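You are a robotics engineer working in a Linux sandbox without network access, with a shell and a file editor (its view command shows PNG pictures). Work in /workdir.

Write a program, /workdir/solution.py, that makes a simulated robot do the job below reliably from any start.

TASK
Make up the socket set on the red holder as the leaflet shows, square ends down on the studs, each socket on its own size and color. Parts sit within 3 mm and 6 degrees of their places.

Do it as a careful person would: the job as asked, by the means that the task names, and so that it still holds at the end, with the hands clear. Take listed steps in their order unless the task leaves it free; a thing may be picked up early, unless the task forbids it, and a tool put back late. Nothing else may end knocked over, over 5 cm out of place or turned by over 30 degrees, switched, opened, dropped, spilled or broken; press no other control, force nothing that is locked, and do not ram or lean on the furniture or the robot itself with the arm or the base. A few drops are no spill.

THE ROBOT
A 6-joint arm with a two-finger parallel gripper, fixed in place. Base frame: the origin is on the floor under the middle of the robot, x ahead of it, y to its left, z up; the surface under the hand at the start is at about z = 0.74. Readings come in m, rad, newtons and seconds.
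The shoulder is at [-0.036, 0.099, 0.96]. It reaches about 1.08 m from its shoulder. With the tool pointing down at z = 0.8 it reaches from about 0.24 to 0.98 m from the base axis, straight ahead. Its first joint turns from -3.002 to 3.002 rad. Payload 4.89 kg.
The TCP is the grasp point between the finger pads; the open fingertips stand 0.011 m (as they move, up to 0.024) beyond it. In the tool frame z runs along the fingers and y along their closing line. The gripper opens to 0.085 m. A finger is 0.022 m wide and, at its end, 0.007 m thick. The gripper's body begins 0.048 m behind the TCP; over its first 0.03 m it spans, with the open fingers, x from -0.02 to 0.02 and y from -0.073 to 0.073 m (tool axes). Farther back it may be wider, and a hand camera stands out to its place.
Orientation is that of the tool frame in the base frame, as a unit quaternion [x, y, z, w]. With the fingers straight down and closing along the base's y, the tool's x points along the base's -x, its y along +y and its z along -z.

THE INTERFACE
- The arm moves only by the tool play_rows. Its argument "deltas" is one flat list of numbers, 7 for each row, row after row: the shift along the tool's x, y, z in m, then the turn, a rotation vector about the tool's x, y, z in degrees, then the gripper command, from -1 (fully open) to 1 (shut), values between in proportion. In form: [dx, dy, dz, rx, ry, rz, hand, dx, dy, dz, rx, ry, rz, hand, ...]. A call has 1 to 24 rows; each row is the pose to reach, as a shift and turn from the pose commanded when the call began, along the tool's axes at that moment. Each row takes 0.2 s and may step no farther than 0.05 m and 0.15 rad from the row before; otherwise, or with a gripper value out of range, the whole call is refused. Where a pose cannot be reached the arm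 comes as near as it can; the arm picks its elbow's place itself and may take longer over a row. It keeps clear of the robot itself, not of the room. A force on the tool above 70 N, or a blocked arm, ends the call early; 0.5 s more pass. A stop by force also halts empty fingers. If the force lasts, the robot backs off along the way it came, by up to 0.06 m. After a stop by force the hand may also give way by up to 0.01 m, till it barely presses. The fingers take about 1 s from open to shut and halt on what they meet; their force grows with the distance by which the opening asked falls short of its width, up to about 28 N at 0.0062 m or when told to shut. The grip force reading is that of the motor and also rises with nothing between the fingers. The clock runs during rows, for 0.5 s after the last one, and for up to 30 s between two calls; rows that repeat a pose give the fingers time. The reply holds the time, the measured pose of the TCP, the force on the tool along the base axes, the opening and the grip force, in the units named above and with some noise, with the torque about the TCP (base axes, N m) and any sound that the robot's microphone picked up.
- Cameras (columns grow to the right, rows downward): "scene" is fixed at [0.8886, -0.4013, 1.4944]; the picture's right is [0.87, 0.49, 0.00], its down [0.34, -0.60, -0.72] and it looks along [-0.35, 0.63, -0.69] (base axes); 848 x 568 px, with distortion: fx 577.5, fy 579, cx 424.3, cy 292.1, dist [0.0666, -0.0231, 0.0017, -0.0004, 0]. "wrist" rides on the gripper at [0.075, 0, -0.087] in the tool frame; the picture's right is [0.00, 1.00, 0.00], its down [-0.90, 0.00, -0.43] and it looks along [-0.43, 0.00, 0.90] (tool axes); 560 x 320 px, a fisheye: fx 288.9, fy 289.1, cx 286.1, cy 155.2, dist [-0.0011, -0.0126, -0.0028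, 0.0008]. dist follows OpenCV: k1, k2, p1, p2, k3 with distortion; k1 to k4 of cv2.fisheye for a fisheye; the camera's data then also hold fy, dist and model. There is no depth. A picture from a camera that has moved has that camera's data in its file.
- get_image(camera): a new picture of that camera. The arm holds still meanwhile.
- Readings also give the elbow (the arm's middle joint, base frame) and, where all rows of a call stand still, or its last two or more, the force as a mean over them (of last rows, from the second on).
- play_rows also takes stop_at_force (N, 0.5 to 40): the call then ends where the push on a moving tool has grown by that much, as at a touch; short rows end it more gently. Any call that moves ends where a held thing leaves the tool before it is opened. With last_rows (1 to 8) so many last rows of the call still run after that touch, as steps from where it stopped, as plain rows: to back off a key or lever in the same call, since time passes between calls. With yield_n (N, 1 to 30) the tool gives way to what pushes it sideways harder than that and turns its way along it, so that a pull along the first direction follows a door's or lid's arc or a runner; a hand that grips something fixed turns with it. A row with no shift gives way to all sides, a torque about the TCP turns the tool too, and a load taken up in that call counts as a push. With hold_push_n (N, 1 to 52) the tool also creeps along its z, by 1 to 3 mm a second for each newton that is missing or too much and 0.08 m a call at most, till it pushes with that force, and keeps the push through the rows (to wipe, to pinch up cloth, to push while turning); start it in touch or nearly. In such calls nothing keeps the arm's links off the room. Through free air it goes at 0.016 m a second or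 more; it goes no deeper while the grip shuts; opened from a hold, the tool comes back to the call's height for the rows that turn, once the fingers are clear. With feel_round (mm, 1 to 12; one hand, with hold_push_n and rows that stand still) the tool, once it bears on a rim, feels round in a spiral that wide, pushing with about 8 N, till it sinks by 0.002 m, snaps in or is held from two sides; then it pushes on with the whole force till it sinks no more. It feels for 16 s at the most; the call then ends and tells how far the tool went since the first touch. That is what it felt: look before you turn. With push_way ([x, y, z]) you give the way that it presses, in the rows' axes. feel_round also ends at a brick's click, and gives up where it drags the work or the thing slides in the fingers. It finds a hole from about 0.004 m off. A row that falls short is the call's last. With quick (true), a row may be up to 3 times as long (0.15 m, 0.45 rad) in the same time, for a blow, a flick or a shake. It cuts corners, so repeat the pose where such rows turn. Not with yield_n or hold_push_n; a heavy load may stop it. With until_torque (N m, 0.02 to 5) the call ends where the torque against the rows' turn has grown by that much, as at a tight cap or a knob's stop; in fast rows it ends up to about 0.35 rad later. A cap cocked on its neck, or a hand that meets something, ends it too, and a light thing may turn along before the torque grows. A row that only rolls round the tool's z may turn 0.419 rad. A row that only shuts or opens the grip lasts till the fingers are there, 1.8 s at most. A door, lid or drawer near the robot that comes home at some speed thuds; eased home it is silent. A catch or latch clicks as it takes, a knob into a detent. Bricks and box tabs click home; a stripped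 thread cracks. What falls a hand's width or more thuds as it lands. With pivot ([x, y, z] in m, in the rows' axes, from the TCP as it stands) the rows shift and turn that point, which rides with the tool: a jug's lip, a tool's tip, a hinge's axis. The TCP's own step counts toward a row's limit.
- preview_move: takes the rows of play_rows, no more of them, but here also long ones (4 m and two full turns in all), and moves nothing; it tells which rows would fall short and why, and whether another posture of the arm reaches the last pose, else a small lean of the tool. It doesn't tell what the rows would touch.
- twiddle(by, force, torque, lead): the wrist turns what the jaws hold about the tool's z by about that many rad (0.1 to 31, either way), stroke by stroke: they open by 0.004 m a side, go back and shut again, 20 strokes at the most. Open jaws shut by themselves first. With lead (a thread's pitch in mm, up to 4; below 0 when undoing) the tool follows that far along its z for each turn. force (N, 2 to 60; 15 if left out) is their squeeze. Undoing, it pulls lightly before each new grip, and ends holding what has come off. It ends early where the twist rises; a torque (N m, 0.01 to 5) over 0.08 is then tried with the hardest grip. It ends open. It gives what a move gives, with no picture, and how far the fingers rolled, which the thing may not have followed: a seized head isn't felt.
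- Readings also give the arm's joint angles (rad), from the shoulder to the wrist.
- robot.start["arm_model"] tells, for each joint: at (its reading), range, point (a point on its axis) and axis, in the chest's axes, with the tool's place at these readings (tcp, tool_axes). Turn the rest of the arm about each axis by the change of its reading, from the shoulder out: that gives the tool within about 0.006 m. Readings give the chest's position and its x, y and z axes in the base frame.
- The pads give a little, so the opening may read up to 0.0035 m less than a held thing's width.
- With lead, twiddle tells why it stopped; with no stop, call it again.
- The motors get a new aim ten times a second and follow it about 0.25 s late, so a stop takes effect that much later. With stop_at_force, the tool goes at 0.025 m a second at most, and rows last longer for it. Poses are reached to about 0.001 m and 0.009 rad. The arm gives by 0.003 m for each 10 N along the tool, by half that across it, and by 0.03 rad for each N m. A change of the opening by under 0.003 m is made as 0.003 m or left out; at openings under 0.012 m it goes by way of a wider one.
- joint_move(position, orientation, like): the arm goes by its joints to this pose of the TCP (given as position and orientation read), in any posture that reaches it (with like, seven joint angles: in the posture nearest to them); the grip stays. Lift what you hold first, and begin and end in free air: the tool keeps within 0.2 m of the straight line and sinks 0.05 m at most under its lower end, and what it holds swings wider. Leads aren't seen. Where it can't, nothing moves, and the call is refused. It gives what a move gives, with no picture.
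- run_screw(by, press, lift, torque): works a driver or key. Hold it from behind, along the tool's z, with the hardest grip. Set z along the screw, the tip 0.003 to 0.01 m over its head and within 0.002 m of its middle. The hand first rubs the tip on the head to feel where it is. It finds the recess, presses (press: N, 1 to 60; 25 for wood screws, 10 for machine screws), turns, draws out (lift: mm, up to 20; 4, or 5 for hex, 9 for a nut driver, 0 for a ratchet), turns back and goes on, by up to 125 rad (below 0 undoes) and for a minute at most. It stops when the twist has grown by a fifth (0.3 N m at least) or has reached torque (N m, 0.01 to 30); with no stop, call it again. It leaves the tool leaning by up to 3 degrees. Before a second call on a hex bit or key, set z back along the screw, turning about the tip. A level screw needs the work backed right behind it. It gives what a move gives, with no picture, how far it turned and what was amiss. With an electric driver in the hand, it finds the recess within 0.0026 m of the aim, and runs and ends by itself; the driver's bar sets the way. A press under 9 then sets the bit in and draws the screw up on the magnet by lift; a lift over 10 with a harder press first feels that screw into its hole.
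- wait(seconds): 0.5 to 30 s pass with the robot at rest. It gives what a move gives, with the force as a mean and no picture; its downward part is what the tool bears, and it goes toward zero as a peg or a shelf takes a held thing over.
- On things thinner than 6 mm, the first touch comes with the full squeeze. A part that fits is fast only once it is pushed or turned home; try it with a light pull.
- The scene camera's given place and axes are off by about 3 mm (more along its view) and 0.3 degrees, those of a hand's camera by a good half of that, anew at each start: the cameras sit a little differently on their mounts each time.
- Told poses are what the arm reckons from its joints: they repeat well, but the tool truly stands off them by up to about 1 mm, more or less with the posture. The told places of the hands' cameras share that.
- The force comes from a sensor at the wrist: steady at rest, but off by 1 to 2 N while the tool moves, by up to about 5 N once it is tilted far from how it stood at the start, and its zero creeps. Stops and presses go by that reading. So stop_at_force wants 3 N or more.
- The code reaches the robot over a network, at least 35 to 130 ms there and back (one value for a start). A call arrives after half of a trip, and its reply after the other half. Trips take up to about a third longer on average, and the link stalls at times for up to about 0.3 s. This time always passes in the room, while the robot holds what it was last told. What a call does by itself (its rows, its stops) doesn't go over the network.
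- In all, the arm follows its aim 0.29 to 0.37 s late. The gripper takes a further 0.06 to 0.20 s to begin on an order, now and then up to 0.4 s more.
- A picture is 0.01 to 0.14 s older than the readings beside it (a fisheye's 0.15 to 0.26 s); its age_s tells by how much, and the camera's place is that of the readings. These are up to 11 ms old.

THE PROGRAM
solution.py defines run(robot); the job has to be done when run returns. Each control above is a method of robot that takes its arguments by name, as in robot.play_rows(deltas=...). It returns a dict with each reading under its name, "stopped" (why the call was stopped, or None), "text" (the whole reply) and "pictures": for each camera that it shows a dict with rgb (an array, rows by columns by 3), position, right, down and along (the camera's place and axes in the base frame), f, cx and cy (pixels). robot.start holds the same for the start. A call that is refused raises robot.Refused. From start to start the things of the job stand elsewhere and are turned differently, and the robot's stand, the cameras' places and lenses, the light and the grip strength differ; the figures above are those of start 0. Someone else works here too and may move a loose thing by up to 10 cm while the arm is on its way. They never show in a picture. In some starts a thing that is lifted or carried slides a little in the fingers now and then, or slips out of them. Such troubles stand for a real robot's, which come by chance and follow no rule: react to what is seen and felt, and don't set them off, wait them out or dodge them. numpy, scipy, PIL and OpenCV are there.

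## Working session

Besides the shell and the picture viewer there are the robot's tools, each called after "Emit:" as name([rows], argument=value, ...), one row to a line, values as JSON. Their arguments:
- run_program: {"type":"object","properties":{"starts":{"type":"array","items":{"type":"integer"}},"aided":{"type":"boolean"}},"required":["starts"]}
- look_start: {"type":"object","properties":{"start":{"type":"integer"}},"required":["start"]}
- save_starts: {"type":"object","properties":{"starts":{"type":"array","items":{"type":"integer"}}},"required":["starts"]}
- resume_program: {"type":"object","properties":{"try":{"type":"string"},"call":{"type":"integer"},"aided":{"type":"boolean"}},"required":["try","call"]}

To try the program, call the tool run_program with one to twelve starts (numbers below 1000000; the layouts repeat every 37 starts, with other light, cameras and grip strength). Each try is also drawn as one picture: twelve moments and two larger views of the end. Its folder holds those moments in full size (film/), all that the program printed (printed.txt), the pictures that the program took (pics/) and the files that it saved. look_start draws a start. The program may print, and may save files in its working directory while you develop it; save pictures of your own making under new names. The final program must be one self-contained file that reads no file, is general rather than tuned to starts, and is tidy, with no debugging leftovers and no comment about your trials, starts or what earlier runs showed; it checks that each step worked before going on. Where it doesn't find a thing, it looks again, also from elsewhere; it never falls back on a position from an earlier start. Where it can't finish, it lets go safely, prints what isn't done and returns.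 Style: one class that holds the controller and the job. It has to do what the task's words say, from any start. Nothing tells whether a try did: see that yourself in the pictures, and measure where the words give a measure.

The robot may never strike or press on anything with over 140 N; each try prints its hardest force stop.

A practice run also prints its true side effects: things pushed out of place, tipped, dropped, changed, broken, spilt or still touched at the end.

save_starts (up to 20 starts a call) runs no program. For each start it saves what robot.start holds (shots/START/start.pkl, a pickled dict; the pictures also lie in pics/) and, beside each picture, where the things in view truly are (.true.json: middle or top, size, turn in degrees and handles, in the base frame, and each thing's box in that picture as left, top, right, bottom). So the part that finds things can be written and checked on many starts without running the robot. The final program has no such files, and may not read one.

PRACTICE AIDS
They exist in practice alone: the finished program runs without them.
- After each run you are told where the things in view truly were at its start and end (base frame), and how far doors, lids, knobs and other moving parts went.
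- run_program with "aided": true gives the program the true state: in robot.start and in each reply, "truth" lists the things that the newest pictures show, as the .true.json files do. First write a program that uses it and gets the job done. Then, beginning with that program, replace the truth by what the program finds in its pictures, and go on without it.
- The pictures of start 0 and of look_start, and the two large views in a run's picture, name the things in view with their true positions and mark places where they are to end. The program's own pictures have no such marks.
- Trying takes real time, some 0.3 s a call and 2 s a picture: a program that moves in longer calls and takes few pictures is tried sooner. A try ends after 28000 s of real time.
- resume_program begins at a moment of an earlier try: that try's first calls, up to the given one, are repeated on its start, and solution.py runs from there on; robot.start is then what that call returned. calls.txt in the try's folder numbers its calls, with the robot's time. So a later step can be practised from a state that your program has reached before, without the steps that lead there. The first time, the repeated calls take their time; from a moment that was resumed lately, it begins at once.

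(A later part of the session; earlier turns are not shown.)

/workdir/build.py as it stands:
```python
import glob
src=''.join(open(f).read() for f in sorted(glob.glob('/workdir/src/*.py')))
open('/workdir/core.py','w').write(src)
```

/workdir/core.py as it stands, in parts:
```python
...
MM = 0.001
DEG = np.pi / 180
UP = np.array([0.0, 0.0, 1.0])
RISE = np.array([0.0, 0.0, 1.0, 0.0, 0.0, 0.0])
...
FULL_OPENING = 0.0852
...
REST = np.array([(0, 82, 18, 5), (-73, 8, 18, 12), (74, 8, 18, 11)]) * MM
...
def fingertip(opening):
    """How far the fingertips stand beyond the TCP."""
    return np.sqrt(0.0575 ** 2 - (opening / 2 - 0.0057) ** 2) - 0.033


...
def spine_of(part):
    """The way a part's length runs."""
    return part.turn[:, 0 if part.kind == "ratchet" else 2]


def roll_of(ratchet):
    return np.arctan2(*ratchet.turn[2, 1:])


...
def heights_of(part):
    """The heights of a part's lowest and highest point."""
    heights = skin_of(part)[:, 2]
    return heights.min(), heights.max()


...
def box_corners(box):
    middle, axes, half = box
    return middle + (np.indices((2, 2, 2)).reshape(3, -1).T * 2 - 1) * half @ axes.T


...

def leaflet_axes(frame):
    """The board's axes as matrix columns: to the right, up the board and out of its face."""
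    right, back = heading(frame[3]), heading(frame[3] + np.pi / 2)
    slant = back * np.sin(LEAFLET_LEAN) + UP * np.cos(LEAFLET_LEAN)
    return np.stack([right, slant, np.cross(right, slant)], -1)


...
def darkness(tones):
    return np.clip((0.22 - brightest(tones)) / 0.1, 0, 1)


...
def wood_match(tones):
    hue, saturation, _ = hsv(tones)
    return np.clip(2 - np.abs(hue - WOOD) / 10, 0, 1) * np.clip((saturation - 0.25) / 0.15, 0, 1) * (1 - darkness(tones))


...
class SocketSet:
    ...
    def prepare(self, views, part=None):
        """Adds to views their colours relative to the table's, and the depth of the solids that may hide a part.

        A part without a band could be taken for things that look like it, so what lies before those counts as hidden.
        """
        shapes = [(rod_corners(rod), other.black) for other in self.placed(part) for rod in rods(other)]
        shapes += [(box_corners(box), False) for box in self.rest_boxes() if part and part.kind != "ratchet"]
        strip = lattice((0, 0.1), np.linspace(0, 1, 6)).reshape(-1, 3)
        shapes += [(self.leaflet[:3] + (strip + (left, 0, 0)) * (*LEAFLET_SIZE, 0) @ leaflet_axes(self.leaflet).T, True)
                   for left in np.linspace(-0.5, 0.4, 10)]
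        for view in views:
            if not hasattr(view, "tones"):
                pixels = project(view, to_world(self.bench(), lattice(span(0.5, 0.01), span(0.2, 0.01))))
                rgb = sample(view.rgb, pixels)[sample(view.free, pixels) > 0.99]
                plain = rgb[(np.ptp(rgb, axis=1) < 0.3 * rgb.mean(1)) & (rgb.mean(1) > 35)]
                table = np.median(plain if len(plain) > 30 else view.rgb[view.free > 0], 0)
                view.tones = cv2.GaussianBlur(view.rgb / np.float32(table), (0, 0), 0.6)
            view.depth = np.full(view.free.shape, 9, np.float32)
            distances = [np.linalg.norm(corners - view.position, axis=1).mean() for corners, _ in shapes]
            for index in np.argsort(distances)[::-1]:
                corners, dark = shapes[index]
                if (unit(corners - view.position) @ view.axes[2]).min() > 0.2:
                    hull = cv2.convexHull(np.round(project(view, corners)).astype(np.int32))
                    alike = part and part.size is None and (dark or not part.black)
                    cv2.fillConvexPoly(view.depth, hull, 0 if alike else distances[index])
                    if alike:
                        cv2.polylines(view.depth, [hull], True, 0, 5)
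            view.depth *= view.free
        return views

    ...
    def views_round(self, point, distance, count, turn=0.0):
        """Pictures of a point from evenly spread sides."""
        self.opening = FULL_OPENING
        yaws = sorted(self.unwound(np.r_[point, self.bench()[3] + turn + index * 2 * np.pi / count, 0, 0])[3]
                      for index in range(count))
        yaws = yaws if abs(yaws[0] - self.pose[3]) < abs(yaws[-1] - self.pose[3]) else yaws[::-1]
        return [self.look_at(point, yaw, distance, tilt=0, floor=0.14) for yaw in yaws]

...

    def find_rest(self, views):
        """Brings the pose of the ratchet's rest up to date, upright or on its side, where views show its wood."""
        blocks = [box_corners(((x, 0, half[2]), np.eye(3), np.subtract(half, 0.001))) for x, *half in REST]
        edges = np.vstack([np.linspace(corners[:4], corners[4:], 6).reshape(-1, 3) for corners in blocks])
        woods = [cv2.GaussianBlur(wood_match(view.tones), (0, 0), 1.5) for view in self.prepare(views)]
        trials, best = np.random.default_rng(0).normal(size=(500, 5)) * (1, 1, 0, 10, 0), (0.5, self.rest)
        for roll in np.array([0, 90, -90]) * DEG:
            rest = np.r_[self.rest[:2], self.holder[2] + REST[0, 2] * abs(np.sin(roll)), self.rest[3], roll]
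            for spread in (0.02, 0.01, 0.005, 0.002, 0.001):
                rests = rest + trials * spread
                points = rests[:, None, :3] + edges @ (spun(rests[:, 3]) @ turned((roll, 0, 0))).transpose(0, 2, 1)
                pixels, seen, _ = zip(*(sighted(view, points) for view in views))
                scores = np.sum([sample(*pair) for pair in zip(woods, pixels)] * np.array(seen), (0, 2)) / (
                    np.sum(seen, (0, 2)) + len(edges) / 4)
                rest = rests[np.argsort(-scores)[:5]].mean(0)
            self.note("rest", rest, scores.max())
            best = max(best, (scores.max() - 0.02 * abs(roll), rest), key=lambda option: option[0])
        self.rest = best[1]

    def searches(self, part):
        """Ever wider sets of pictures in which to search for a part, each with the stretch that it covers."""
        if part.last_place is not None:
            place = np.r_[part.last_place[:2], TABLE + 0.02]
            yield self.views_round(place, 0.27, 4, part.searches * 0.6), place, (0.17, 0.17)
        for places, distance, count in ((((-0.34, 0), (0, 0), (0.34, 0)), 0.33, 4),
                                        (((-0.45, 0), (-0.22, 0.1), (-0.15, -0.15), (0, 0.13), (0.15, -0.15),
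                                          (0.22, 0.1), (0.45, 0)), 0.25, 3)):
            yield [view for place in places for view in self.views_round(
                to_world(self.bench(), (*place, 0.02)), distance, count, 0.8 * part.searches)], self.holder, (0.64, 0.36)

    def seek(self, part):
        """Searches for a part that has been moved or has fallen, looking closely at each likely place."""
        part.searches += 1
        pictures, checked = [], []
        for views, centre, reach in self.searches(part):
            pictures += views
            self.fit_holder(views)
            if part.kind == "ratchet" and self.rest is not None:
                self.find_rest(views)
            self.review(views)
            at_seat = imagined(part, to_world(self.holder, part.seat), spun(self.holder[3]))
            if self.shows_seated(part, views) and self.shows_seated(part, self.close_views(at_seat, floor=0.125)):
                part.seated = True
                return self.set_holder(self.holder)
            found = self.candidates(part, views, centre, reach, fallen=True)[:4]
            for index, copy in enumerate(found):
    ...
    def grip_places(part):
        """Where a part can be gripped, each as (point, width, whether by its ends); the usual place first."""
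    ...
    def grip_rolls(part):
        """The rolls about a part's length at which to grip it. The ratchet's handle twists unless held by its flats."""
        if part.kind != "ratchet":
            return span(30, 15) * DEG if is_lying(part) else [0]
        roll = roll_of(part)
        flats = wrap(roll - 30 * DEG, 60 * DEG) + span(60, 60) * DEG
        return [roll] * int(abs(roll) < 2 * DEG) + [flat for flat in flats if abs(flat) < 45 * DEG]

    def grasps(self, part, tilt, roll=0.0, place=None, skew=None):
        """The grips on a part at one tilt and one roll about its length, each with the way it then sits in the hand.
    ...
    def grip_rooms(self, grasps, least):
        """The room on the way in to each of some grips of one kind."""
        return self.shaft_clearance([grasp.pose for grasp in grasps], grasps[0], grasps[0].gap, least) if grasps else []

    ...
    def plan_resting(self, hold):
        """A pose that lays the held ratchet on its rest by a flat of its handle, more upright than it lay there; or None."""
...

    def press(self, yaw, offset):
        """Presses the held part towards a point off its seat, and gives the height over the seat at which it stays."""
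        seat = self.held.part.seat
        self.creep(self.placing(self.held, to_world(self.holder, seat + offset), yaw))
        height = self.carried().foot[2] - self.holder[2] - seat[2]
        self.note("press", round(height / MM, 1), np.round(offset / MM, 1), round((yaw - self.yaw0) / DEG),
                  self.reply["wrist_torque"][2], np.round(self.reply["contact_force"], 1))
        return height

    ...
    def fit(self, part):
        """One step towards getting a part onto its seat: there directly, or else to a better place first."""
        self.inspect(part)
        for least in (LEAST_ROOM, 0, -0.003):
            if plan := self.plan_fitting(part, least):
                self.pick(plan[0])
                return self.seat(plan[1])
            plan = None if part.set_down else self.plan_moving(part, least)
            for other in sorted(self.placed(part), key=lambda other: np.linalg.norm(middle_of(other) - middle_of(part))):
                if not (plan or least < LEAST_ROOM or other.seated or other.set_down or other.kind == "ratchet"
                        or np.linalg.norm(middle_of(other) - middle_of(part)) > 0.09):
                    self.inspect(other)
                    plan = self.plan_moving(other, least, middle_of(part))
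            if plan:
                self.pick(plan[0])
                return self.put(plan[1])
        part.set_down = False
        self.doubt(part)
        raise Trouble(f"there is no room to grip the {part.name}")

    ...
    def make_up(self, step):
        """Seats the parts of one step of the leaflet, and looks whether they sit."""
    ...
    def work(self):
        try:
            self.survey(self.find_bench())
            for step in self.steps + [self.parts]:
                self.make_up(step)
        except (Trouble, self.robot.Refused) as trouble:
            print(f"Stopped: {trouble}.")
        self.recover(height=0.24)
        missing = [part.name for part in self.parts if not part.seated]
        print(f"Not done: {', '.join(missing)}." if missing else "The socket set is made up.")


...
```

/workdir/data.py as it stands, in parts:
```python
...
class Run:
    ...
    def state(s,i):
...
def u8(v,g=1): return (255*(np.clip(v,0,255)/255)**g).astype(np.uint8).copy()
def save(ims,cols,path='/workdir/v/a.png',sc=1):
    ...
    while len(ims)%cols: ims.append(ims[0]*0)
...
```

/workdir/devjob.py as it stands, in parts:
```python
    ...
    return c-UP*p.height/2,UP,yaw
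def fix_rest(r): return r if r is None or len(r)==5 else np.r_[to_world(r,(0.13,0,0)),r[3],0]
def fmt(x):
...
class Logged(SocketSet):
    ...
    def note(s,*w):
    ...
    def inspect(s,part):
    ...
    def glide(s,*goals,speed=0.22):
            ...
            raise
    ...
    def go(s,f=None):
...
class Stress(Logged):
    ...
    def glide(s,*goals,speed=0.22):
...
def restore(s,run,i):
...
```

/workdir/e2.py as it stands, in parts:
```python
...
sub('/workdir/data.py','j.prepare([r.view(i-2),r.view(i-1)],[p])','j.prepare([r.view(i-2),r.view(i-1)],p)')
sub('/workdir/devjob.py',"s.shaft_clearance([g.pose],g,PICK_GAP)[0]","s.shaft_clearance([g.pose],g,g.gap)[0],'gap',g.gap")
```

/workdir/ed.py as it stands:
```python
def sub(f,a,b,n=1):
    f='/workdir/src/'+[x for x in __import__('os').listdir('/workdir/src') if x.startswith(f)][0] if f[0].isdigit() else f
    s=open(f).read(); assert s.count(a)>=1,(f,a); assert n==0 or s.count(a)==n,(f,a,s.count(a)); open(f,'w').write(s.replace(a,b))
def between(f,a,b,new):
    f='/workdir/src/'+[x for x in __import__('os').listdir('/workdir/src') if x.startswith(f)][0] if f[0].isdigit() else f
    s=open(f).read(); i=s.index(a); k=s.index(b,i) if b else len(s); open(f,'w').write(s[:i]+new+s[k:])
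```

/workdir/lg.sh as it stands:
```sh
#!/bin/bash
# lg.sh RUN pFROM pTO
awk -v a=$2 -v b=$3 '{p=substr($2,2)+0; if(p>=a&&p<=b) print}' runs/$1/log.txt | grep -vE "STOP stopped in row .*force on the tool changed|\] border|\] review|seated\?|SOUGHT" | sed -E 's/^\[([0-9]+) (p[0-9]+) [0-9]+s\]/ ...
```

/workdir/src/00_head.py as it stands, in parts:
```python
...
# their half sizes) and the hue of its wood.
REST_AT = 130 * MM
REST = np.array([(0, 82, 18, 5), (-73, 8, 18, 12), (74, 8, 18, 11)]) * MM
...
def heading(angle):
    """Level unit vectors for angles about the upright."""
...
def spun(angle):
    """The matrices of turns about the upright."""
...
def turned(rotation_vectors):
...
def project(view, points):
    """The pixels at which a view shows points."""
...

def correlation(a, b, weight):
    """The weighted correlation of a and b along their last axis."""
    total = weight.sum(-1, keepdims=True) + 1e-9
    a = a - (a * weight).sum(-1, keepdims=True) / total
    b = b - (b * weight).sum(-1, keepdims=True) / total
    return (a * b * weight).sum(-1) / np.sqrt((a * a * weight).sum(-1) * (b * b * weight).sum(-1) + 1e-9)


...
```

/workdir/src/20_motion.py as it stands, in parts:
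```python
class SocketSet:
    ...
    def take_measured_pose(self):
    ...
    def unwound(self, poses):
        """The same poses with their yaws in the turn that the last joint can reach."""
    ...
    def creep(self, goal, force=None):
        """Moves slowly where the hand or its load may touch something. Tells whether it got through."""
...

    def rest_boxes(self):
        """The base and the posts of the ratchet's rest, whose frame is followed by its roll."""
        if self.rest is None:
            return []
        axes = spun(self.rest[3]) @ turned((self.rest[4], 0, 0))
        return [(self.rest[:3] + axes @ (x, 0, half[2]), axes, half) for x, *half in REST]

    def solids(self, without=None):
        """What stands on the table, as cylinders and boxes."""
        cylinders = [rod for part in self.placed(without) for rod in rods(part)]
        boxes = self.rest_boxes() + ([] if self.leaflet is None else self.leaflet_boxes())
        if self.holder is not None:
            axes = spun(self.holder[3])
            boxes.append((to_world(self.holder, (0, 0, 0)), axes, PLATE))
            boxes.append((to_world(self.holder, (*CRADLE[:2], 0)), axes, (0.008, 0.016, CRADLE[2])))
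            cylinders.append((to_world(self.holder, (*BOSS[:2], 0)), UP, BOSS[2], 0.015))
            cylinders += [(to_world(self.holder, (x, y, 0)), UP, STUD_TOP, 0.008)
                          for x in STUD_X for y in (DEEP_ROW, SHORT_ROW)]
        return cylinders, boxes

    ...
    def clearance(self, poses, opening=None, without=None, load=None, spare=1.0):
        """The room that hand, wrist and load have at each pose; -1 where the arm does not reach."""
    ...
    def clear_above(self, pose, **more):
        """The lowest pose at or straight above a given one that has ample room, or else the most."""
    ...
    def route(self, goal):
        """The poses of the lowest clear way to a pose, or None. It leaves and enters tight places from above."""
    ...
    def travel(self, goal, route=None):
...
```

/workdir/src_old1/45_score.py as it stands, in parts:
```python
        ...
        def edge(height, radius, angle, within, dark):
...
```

View /workdir/v/a.png

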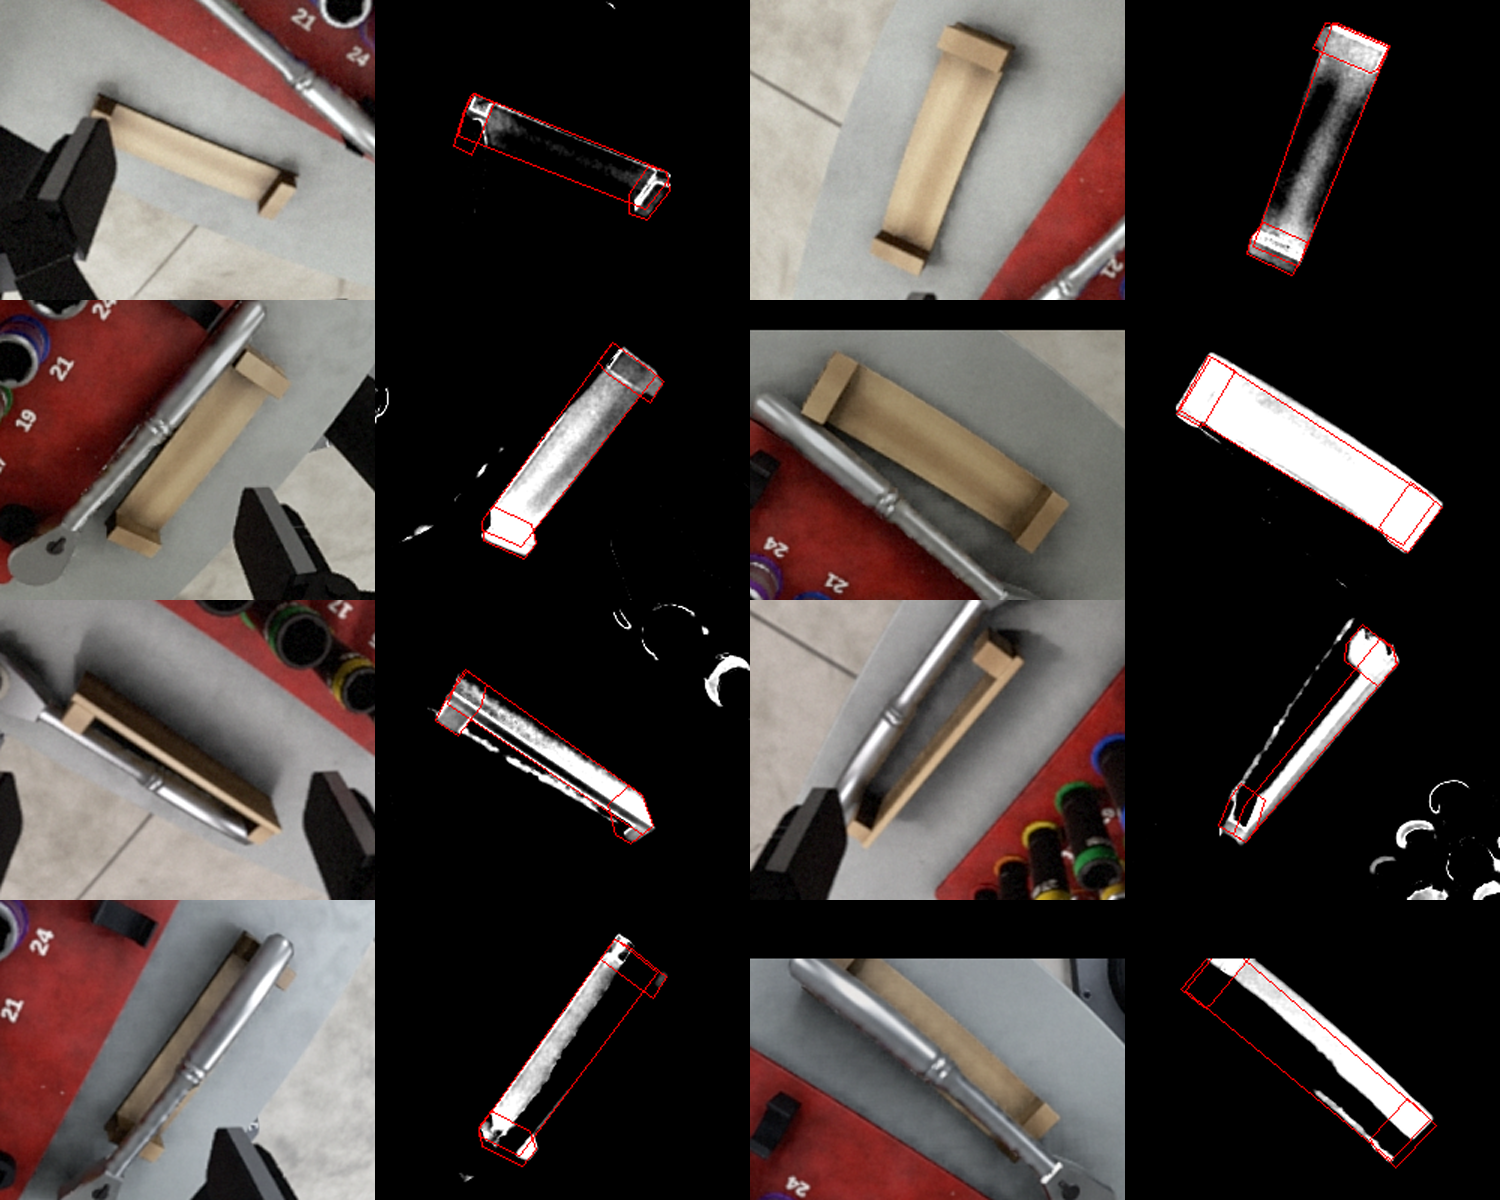

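```bash
cd /workdir; python - <<'E'
from ed import *
sub('00','REST_AT = 130 * MM','REST_AT = 134 * MM')
between('20','''    def rest_boxes(self):''','''    def solids(''','')
sub('20','boxes = self.rest_boxes() + (','boxes = rest_boxes(self.rest) + (')
sub('45','in self.rest_boxes() if','in rest_boxes(self.rest) if')
sub('10','''def leaflet_axes(frame):''','''def rest_boxes(rest):
    """The base and the posts of the ratchet's rest, given by its frame and its roll."""
    if rest is None:
        return []
    axes = spun(rest[3]) @ turned((rest[4], 0, 0))
    return [(rest[:3] + axes @ (x, 0, half[2]), axes, half) for x, *half in REST]


def leaflet_axes(frame):''')
sub('15','np.clip((saturation - 0.25) / 0.15, 0, 1) * (1 - darkness(tones))','np.clip((saturation - 0.13) / 0.1, 0, 1)')
between('50','''    def find_rest(self''','''    def searches(''','''    def find_rest(self, views):
        """Brings the pose of the ratchet's rest up to date, upright or on its side, by the wood that it explains."""
        woods = [(wood_match(view.tones) - 0.3) * view.free for view in self.prepare(views)]

        def explained(rest):
            total, boxes = 0, np.array([box_corners(box) for box in rest_boxes(rest)])
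            for view, wood in zip(views, woods):
                mask = np.zeros(wood.shape, np.uint8)
                for corners in project(view, boxes):
                    cv2.fillConvexPoly(mask, hull_of(corners), 1)
                total += cv2.mean(wood, mask)[0] * cv2.countNonZero(mask)
            return total

        trials, best = np.random.default_rng(0).normal(size=(80, 5)) * (1, 1, 0, 10, 0), (1000, self.rest)
        for roll in np.array([0, 90, -90]) * DEG:
            rest = np.r_[self.rest[:2], self.holder[2] + REST[0, 2] * abs(np.sin(roll)), self.rest[3], roll]
            for spread in (0.02, 0.01, 0.005, 0.003, 0.0015):
                rest = np.mean(sorted([rest, *(rest + trials * spread)], key=explained)[-4:], 0)
            self.note("rest", rest, explained(rest))
            best = max(best, (explained(rest) * (0.95 if roll else 1), rest), key=lambda option: option[0])
        self.rest = best[1]

''')
sub('00','''def correlation(a, b, weight):''','''def hull_of(pixels):
    return cv2.convexHull(np.round(pixels).astype(np.int32))


def correlation(a, b, weight):''')
import re,glob
for f in glob.glob('src/[2-8]*.py'):
    s=open(f).read(); t=re.sub(r'cv2\.convexHull\(np\.round\((.*?)\)\.astype\(np\.int32\)\)',r'hull_of(\1)',s)
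    if t!=s: open(f,'w').write(t); print(f)
sub('devjob.py','(0.13,0,0)','(0.134,0,0)')
E
grep -n hull_of src/*.py | cut -c1-160; python build.py; sed -i 's/{s:.2f}/{s:.0f}/' t_rest2.py; python t_rest2.py 016 019 022 026 027
```

```text
src/20_motion.py
src/50_parts.py
src/30_views.py
src/45_score.py
src/00_head.py:180:def hull_of(pixels):
src/20_motion.py:238:            cv2.fillConvexPoly(tops, hull_of(cells(corners)), corners[:, 2].max() - TABLE)
src/30_views.py:23:                hull = hull_of(project(view, corners))
src/45_score.py:26:                    hull = hull_of(project(view, corners))
src/50_parts.py:85:            cv2.fillConvexPoly(view.depth, hull_of(project(view, black_disc)), 0)
src/50_parts.py:99:                    cv2.fillConvexPoly(mask, hull_of(corners), 1)
016_start10 421 9187 [-0. -2.] -2 | 6084 [ 1. -4.] 4 | 6476 [  2. -14.] 0 -> 0 1.3s
016_start10 482 11730 [ 1. -1.] -0 | 7407 [-0.  0.] 9 | 7814 [  1. -10.] 4 -> 0 1.5s
016_start10 519 11873 [ 1. -2.] -0 | 6597 [ 1. -0.] 6 | 7014 [  2. -12.] 5 -> 0 0.9s
016_start10 527 15130 [-0. -1.] 0 | 9707 [-0. 15.] 0 | 8922 [ 2. -2.] 2 -> 0 1.3s
016_start7 465 10212 [-0. -0.] 0 | 7126 [ 2. 17.] -0 | 6453 [3. 2.] 4 -> 0 1.1s
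016_start7 476 4459 [-2. -1.] -0 | 3072 [-4.  1.] -2 | 3330 [ -6. -13.] -0 -> 0 0.9s
016_start7 523 420 [-3. -1.] -1 | 395 [-4. -1.] -9 | 402 [ -5. -13.] 0 -> 0 1.0s
016_start7 526 3620 [-3. -1.] 0 | 2181 [-13.  -0.] 4 | 2328 [ -9. -14.] 2 -> 0 0.8s
016_start8 544 11274 [ 1. -1.] 0 | 9088 [ 1. 13.] -3 | 9515 [ 1. -3.] 0 -> 0 1.2s
016_start9 519 11591 [ 1. -8.] -2 | 8206 [0. 7.] -0 | 7685 [ 3. -7.] 4 -> 0 1.1s
016_start9 538 11652 [ 0. -8.] -2 | 8317 [1. 8.] -2 | 7980 [ 3. -6.] 3 -> 0 1.2s
019_start5 126 14021 [ 0. -1.] 0 | 9160 [ 2. 15.] 0 | 8337 [ 3. -1.] 3 -> 0 0.8s
019_start5 175 13936 [ 0. -1.] -0 | 9126 [ 3. 16.] -0 | 8439 [2. 1.] 3 -> 0 0.8s
019_start5 191 6031 [ 0. -1.] -1 | 2840 [-0. -9.] -2 | 3124 [ -0. -20.] -3 -> 0 0.9s
019_start5 237 6077 [-0.  0.] -1 | 3218 [ 1. 20.] 0 | 2995 [0. 9.] 2 -> 0 0.8s
019_start5 283 6009 [ 0. -1.] -1 | 3052 [ 1. 19.] 1 | 2351 [  1. -21.] -1 -> 0 1.2s
019_start5 323 6185 [-0. -1.] -1 | 3198 [-1. 19.] 0 | 2610 [  3. -21.] -2 -> 0 1.3s
022_start22 96 8010 [-1. -2.] 0 | 6002 [-2. -4.] -3 | 5865 [ -3. -18.] -2 -> 0 1.4s
026_start43 104 9306 [  2. -28.] -3 | 10344 [  1. -15.] -4 | 8164 [  2. -26.] -4 -> 90 1.2s
026_start43 147 8471 [  1. -29.] -3 | 9657 [  2. -14.] -4 | 7551 [ -0. -25.] -4 -> 90 1.4s
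026_start43 187 8621 [  0. -30.] -3 | 9614 [  2. -14.] -4 | 7633 [ -0. -25.] -4 -> 90 1.4s
026_start46 94 13190 [ 1. -2.] -0 | 8962 [ 1. 14.] 0 | 8530 [ 1. -3.] 2 -> 0 1.3s
027_start47 70 6023 [-2. -3.] -0 | 3049 [-1.  0.] -2 | 2997 [ -4. -16.] -0 -> 0 1.4s
027_start47 85 14958 [-0. -1.] 0 | 9577 [-1. 15.] 1 | 8749 [ 0. -2.] 2 -> 0 1.2s
027_start48 70 5880 [-0. -1.] 0 | 4995 [ 0. 18.] 0 | 4672 [1. 8.] -0 -> 0 1.2s
027_start50 196 6898 [ 1. -0.] -0 | 5551 [ 0. 18.] 1 | 5436 [-1.  7.] 0 -> 0 0.9s
027_start51 94 6827 [-0. -0.] -0 | 5422 [ 0. 18.] 1 | 5285 [-0.  8.] 1 -> 0 1.2s
027_start52 80 7032 [ 1. -0.] 0 | 6441 [ 0. 18.] 1 | 6333 [1. 7.] 1 -> 0 1.2s
027_start53 70 6651 [-1. -0.] 0 | 5625 [-1. 18.] 0 | 5606 [-1.  7.] 1 -> 0 0.9s
027_start54 70 4417 [-1. -2.] -1 | 1169 [ 2. -5.] -5 | 1215 [  3. -18.] 2 -> 0 0.9s
027_start56 119 14955 [ 2. -1.] -0 | 9579 [ 3. 17.] -1 | 8708 [ 3. -1.] 1 -> 0 1.0s
027_start57 72 5761 [-0. -1.] -0 | 3055 [-1. 19.] 2 | 2812 [0. 9.] 1 -> 0 1.1s
027_start58 90 16272 [ 0. -1.] -1 | 10354 [ 0. 12.] -1 | 9586 [ 1. -4.] 1 -> 0 1.1s
```

```bash
cd /workdir; python - <<'E'
from ed import *
sub('70','''    def press(self, yaw, offset):''','''    def is_rest_tipped(self):
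        return self.rest is not None and abs(self.rest[4]) > DEG

    def stand_rest(self):
        """Tips the ratchet's rest back onto its base, by a push with the shut fingers against its upper edge."""
        self.opening, way = 0.0, self.rest[3] + self.rest[4]
        start = self.rest[:3] - heading(way) * 0.025 + UP * (0.01 + fingertip(0))
        poses = self.unwound([np.r_[start, way + turn, 0, 0] for turn in (0, np.pi)])
        pose = poses[self.clearance(poses).argmax()]
        if route := self.route(pose + RISE * 0.02):
            self.travel(pose, route)
            if self.creep(pose, force=10):
                self.creep(pose + np.r_[heading(way), 0, 0, 0] * 0.028, force=10)
            self.glide(self.clear_above(self.pose + RISE * 0.05, opening=FULL_OPENING), speed=0.1)
            self.find_rest(self.views_round(self.rest[:3], 0.27, 4))

    def press(self, yaw, offset):''')
sub('70','''if part.kind == "ratchet" and self.rest is not None:''','''if part.kind == "ratchet" and self.rest is not None and not self.is_rest_tipped():''')
sub('80','''        self.inspect(part)
        for least''','''        if self.is_rest_tipped():
            self.stand_rest()
        self.inspect(part)
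        for least''')
sub('80','''                self.make_up(step)
''','''                self.make_up(step)
            if self.is_rest_tipped():
                self.stand_rest()
''')
sub('80','''if not part.seated]
        print(''','''if not part.seated]
        missing += ["the ratchet's rest lies on its side"] * int(self.is_rest_tipped())
        print(''')
E
python build.py; python - <<'E'
from data import *
r=Run('026_start43'); print(r.meta[104]['call'], r.meta[103]['call'])
E
cat > solution.py <<'E'
import sys
sys.path.insert(0, '/workdir')
from devjob import *
def run(robot):
    s=Stress(robot); s.kinds=(); restore(s,'026_start43',104); s.parts[16].last_place=np.array([0.641,0.161,0.811]); s.go(s.rest_of_work)
E
```

```text
598 590
```

Emit:
resume_program(try="026_start43", call=598, aided=true)

```text
start 43: the program ran to its end; ended at 2470 s after 243 calls; force stops 0; side effects: none; picture: runs/028_start43/film.png
truly, at the start (base frame, m): socket holder middle [0.735, 0.282, 0.759], turned 135.0 degrees; red banded socket middle [0.441, 0.474, 0.759], turned -22.0 degrees; red banded deep socket middle [0.915, 0.048, 0.779], turned -91.0 degrees; orange banded socket middle [0.91, 0.113, 0.759], turned -118.0 degrees; orange banded deep socket middle [1.058, 0.003, 0.779], turned 132.0 degrees; yellow banded socket middle [0.508, 0.28, 0.759], turned -164.0 degrees; yellow banded deep socket middle [0.888, -0.105, 0.779], turned -175.0 degrees; green banded socket middle [0.487, 0.339, 0.759], turned -157.0 degrees; green banded deep socket middle [0.519, 0.209, 0.779], turned -113.0 degrees; blue banded socket middle [0.877, -0.009, 0.759], turned 66.0 degrees; blue banded deep socket middle [0.523, 0.4, 0.779], turned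 140.0 degrees; purple banded socket middle [0.845, 0.052, 0.759], turned 75.0 degrees; purple banded deep socket middle [0.511, 0.475, 0.779], turned -28.0 degrees; white banded socket middle [1.008, -0.054, 0.759], turned -50.0 degrees; white banded deep socket middle [0.439, 0.6, 0.779], turned 69.0 degrees; square drive adapter middle [0.449, 0.417, 0.759], turned -27.0 degrees
truly, at the end (base frame, m): socket holder middle [0.736, 0.283, 0.759], turned 135.0 degrees; red banded socket middle [0.848, 0.181, 0.771], turned -43.0 degrees; red banded deep socket middle [0.797, 0.13, 0.791], turned -132.0 degrees; orange banded socket middle [0.822, 0.207, 0.771], turned -133.0 degrees; orange banded deep socket middle [0.771, 0.157, 0.791], turned 137.0 degrees; yellow banded socket middle [0.794, 0.235, 0.771], turned 137.0 degrees; yellow banded deep socket middle [0.743, 0.184, 0.791], turned -133.0 degrees; green banded socket middle [0.765, 0.264, 0.771], turned 137.0 degrees; green banded deep socket middle [0.714, 0.214, 0.791], turned -43.0 degrees; blue banded socket middle [0.735, 0.295, 0.771], turned 47.0 degrees; blue banded deep socket middle [0.684, 0.244, 0.791], turned 137.0 degrees; purple banded socket middle [0.702, 0.328, 0.771], turned 138.0 degrees; purple banded deep socket middle [0.651, 0.277, 0.791], turned 47.0 degrees; white banded socket middle [0.667, 0.363, 0.771], turned -132.0 degrees; white banded deep socket middle [0.616, 0.313, 0.791], turned 48.0 degrees; square drive adapter middle [0.63, 0.401, 0.771], turned 46.0 degrees
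not seated ['ratchet']
calls 243 pics 109 sim 2470 real 1400
[111 p50 1924s] TROUBLE there is no room to grip the ratchet
[119 p53 1967s] TROUBLE there is no room to grip the ratchet
[127 p56 2007s] TROUBLE there is no room to grip the ratchet
[232 p106 2424s] TROUBLE there is no room to grip the ratchet
```

```bash
cd /workdir; ./lg.sh 028_start43 0 200 130 | grep -vE "candidate|\] rest" | head -50; python - <<'E'
from data import *
r=Run('028_start43')
save([u8(r.view(i).rgb) for i in (47,48,49,51)],2)
E
```

```text
0 p0 SEEK ratchet [0.641 0.161 0.811]
8 p4 rest [0.643 0.12 0.74 -0.842 0.] 9357
8 p4 rest [0.653 0.129 0.758 -0.873 1.571] 1.037e+04
8 p4 rest [0.646 0.121 0.758 -0.862 -1.571] 8251
14 p7 checked 0.6865 [0.608 0.127 0.751] [-0.032 -0.008 -0.999]
39 p19 rest [0.635 0.121 0.74 -0.851 0.] 7007
39 p19 rest [0.649 0.129 0.758 -0.881 1.571] 6774
39 p19 rest [0.64 0.12 0.758 -0.865 -1.571] 5585
45 p22 checked 0.5703 [0.596 0.131 0.755] [-0.635 -0.658 -0.404]
93 p43 rest [0.642 0.118 0.74 -0.842 0.] 1.035e+04
93 p43 rest [0.653 0.128 0.758 -0.879 1.571] 1.144e+04
93 p43 rest [0.642 0.118 0.758 -0.879 -1.571] 9622
93 p43 checked 0.672 [0.608 0.127 0.751] [-0.065 -0.039 -0.997]
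93 p43 -- ratchet
105 p47 rest [0.666 0.139 0.74 -0.861 0.] 1.615e+04
105 p47 rest [0.67 0.142 0.758 -0.877 1.571] 9586
105 p47 rest [0.661 0.133 0.758 -0.87 -1.571] 9637
111 p50 inspect 0.7288 [-2.494 2.014 -0.001]
111 p50 TROUBLE there is no room to grip the ratchet
113 p50 -- ratchet
119 p53 inspect 0.7321 [-0.019 -0.038 -0.]
119 p53 TROUBLE there is no room to grip the ratchet
121 p53 -- ratchet
127 p56 inspect 0.6916 [-0.04 0.421 -0.]
127 p56 TROUBLE there is no room to grip the ratchet
129 p56 SEEK ratchet [0.641 0.161 0.811]
137 p60 rest [0.665 0.139 0.74 -0.852 0.] 1.719e+04
137 p60 rest [0.67 0.142 0.758 -0.847 1.571] 1.033e+04
137 p60 rest [0.662 0.134 0.758 -0.832 -1.571] 1.035e+04
162 p72 rest [0.665 0.14 0.74 -0.844 0.] 1.4e+04
162 p72 rest [0.677 0.144 0.758 -0.927 1.571] 7934
162 p72 rest [0.666 0.135 0.758 -0.824 -1.571] 7362
168 p75 checked 0.4535 [0.624 0.112 0.758] [0.273 0.355 0.894]
212 p96 rest [0.666 0.138 0.74 -0.847 0.] 1.998e+04
212 p96 rest [0.67 0.141 0.758 -0.858 1.571] 1.252e+04
212 p96 rest [0.66 0.131 0.758 -0.833 -1.571] 1.301e+04
212 p96 SEEK ratchet [0.641 0.161 0.811]
220 p100 rest [0.665 0.139 0.74 -0.853 0.] 1.738e+04
220 p100 rest [0.67 0.142 0.758 -0.876 1.571] 1.056e+04
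220 p100 rest [0.661 0.135 0.758 -0.865 -1.571] 1.033e+04
226 p103 checked 0.7216 [0.606 0.129 0.751] [-0.139 -0.108 -0.984]
226 p103 -- ratchet
232 p106 inspect 0.696 [1.598 -0.908 0.002]
232 p106 TROUBLE there is no room to grip the ratchet
```

View /workdir/v/a.png

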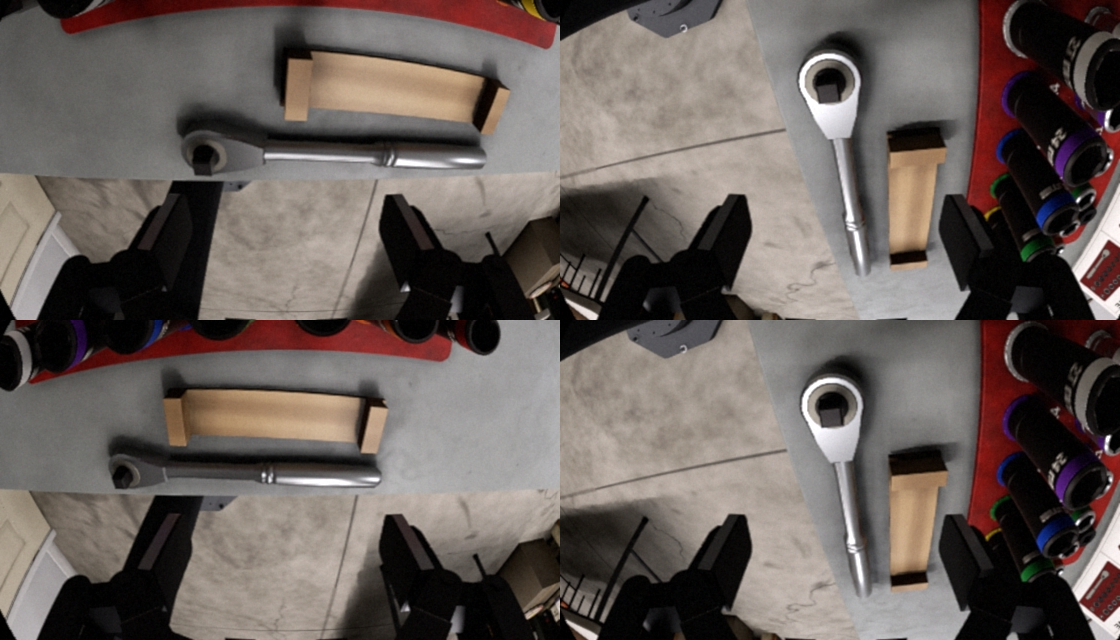

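```bash
cd /workdir; python - <<'E'
from data import *
r=Run('028_start43'); j=r.state(52); j.table=r.meta[52]['table']; j.take_measured_pose(); p=j.parts[16]
print(p.foot,np.degrees(roll_of(p)),spine_of(p),heights_of(p),np.degrees(j.grip_rolls(p)), j.rest)
for roll in list(j.grip_rolls(p))+[0]:
  for place in j.grip_places(p):
    gs=[g for t in (-24,-12,0,12,24) for g in j.grasps(p,t*DEG,roll,place,0)]
    print(round(roll/DEG),(j.grip_rooms(gs,-0.003)/MM).round(0),[j.plan_resting(g) is not None for g in gs[4:6]], ((gs[4].pose[:3]-place[0])/MM).round())
E
```

```text
[0.54  0.208 0.776] 168.75261240353092 [ 0.676 -0.737 -0.014] (np.float64(0.7392251585089371), np.float64(0.7778529070786653)) [-41.247  18.753] [ 0.666  0.139  0.74  -0.861  0.   ]
-41 [-5. -8. -5. -8. -4. -4. -8. -5. -8. -5.] [True, True] [ 8.  7. 12.]
-41 [-6. -7. -5. -7. -7. -7. -7. -5. -7. -6.] [False, False] [ 8.  7. 12.]
-41 [-5. -9. -5. -5. -4. -4. -5. -5. -9. -5.] [True, True] [ 8.  7. 12.]
19 [2. 2. 2. 2. 3. 3. 2. 2. 2. 2.] [False, False] [-4. -4. 18.]
19 [3. 3. 3. 3. 3. 3. 3. 3. 3. 3.] [False, False] [-4. -4. 18.]
19 [2. 2. 2. 2. 2. 2. 2. 2. 2. 2.] [False, False] [-4. -4. 18.]
0 [9. 9. 9. 9. 9. 9. 9. 9. 9. 9.] [False, False] [ 0.  0. 20.]
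0 [9. 9. 9. 9. 9. 9. 9. 9. 9. 9.] [False, False] [ 0.  0. 20.]
0 [8. 8. 8. 8. 8. 8. 8. 8. 8. 8.] [False, False] [ 0.  0. 20.]
```

```bash
cd /workdir; cat > solution.py <<'E'
import sys
sys.path.insert(0, '/workdir')
from devjob import *
def run(robot):
    s=Stress(robot); s.share=0.3; s.lo=0.05; s.go()
E
```

```text
(no output)
```

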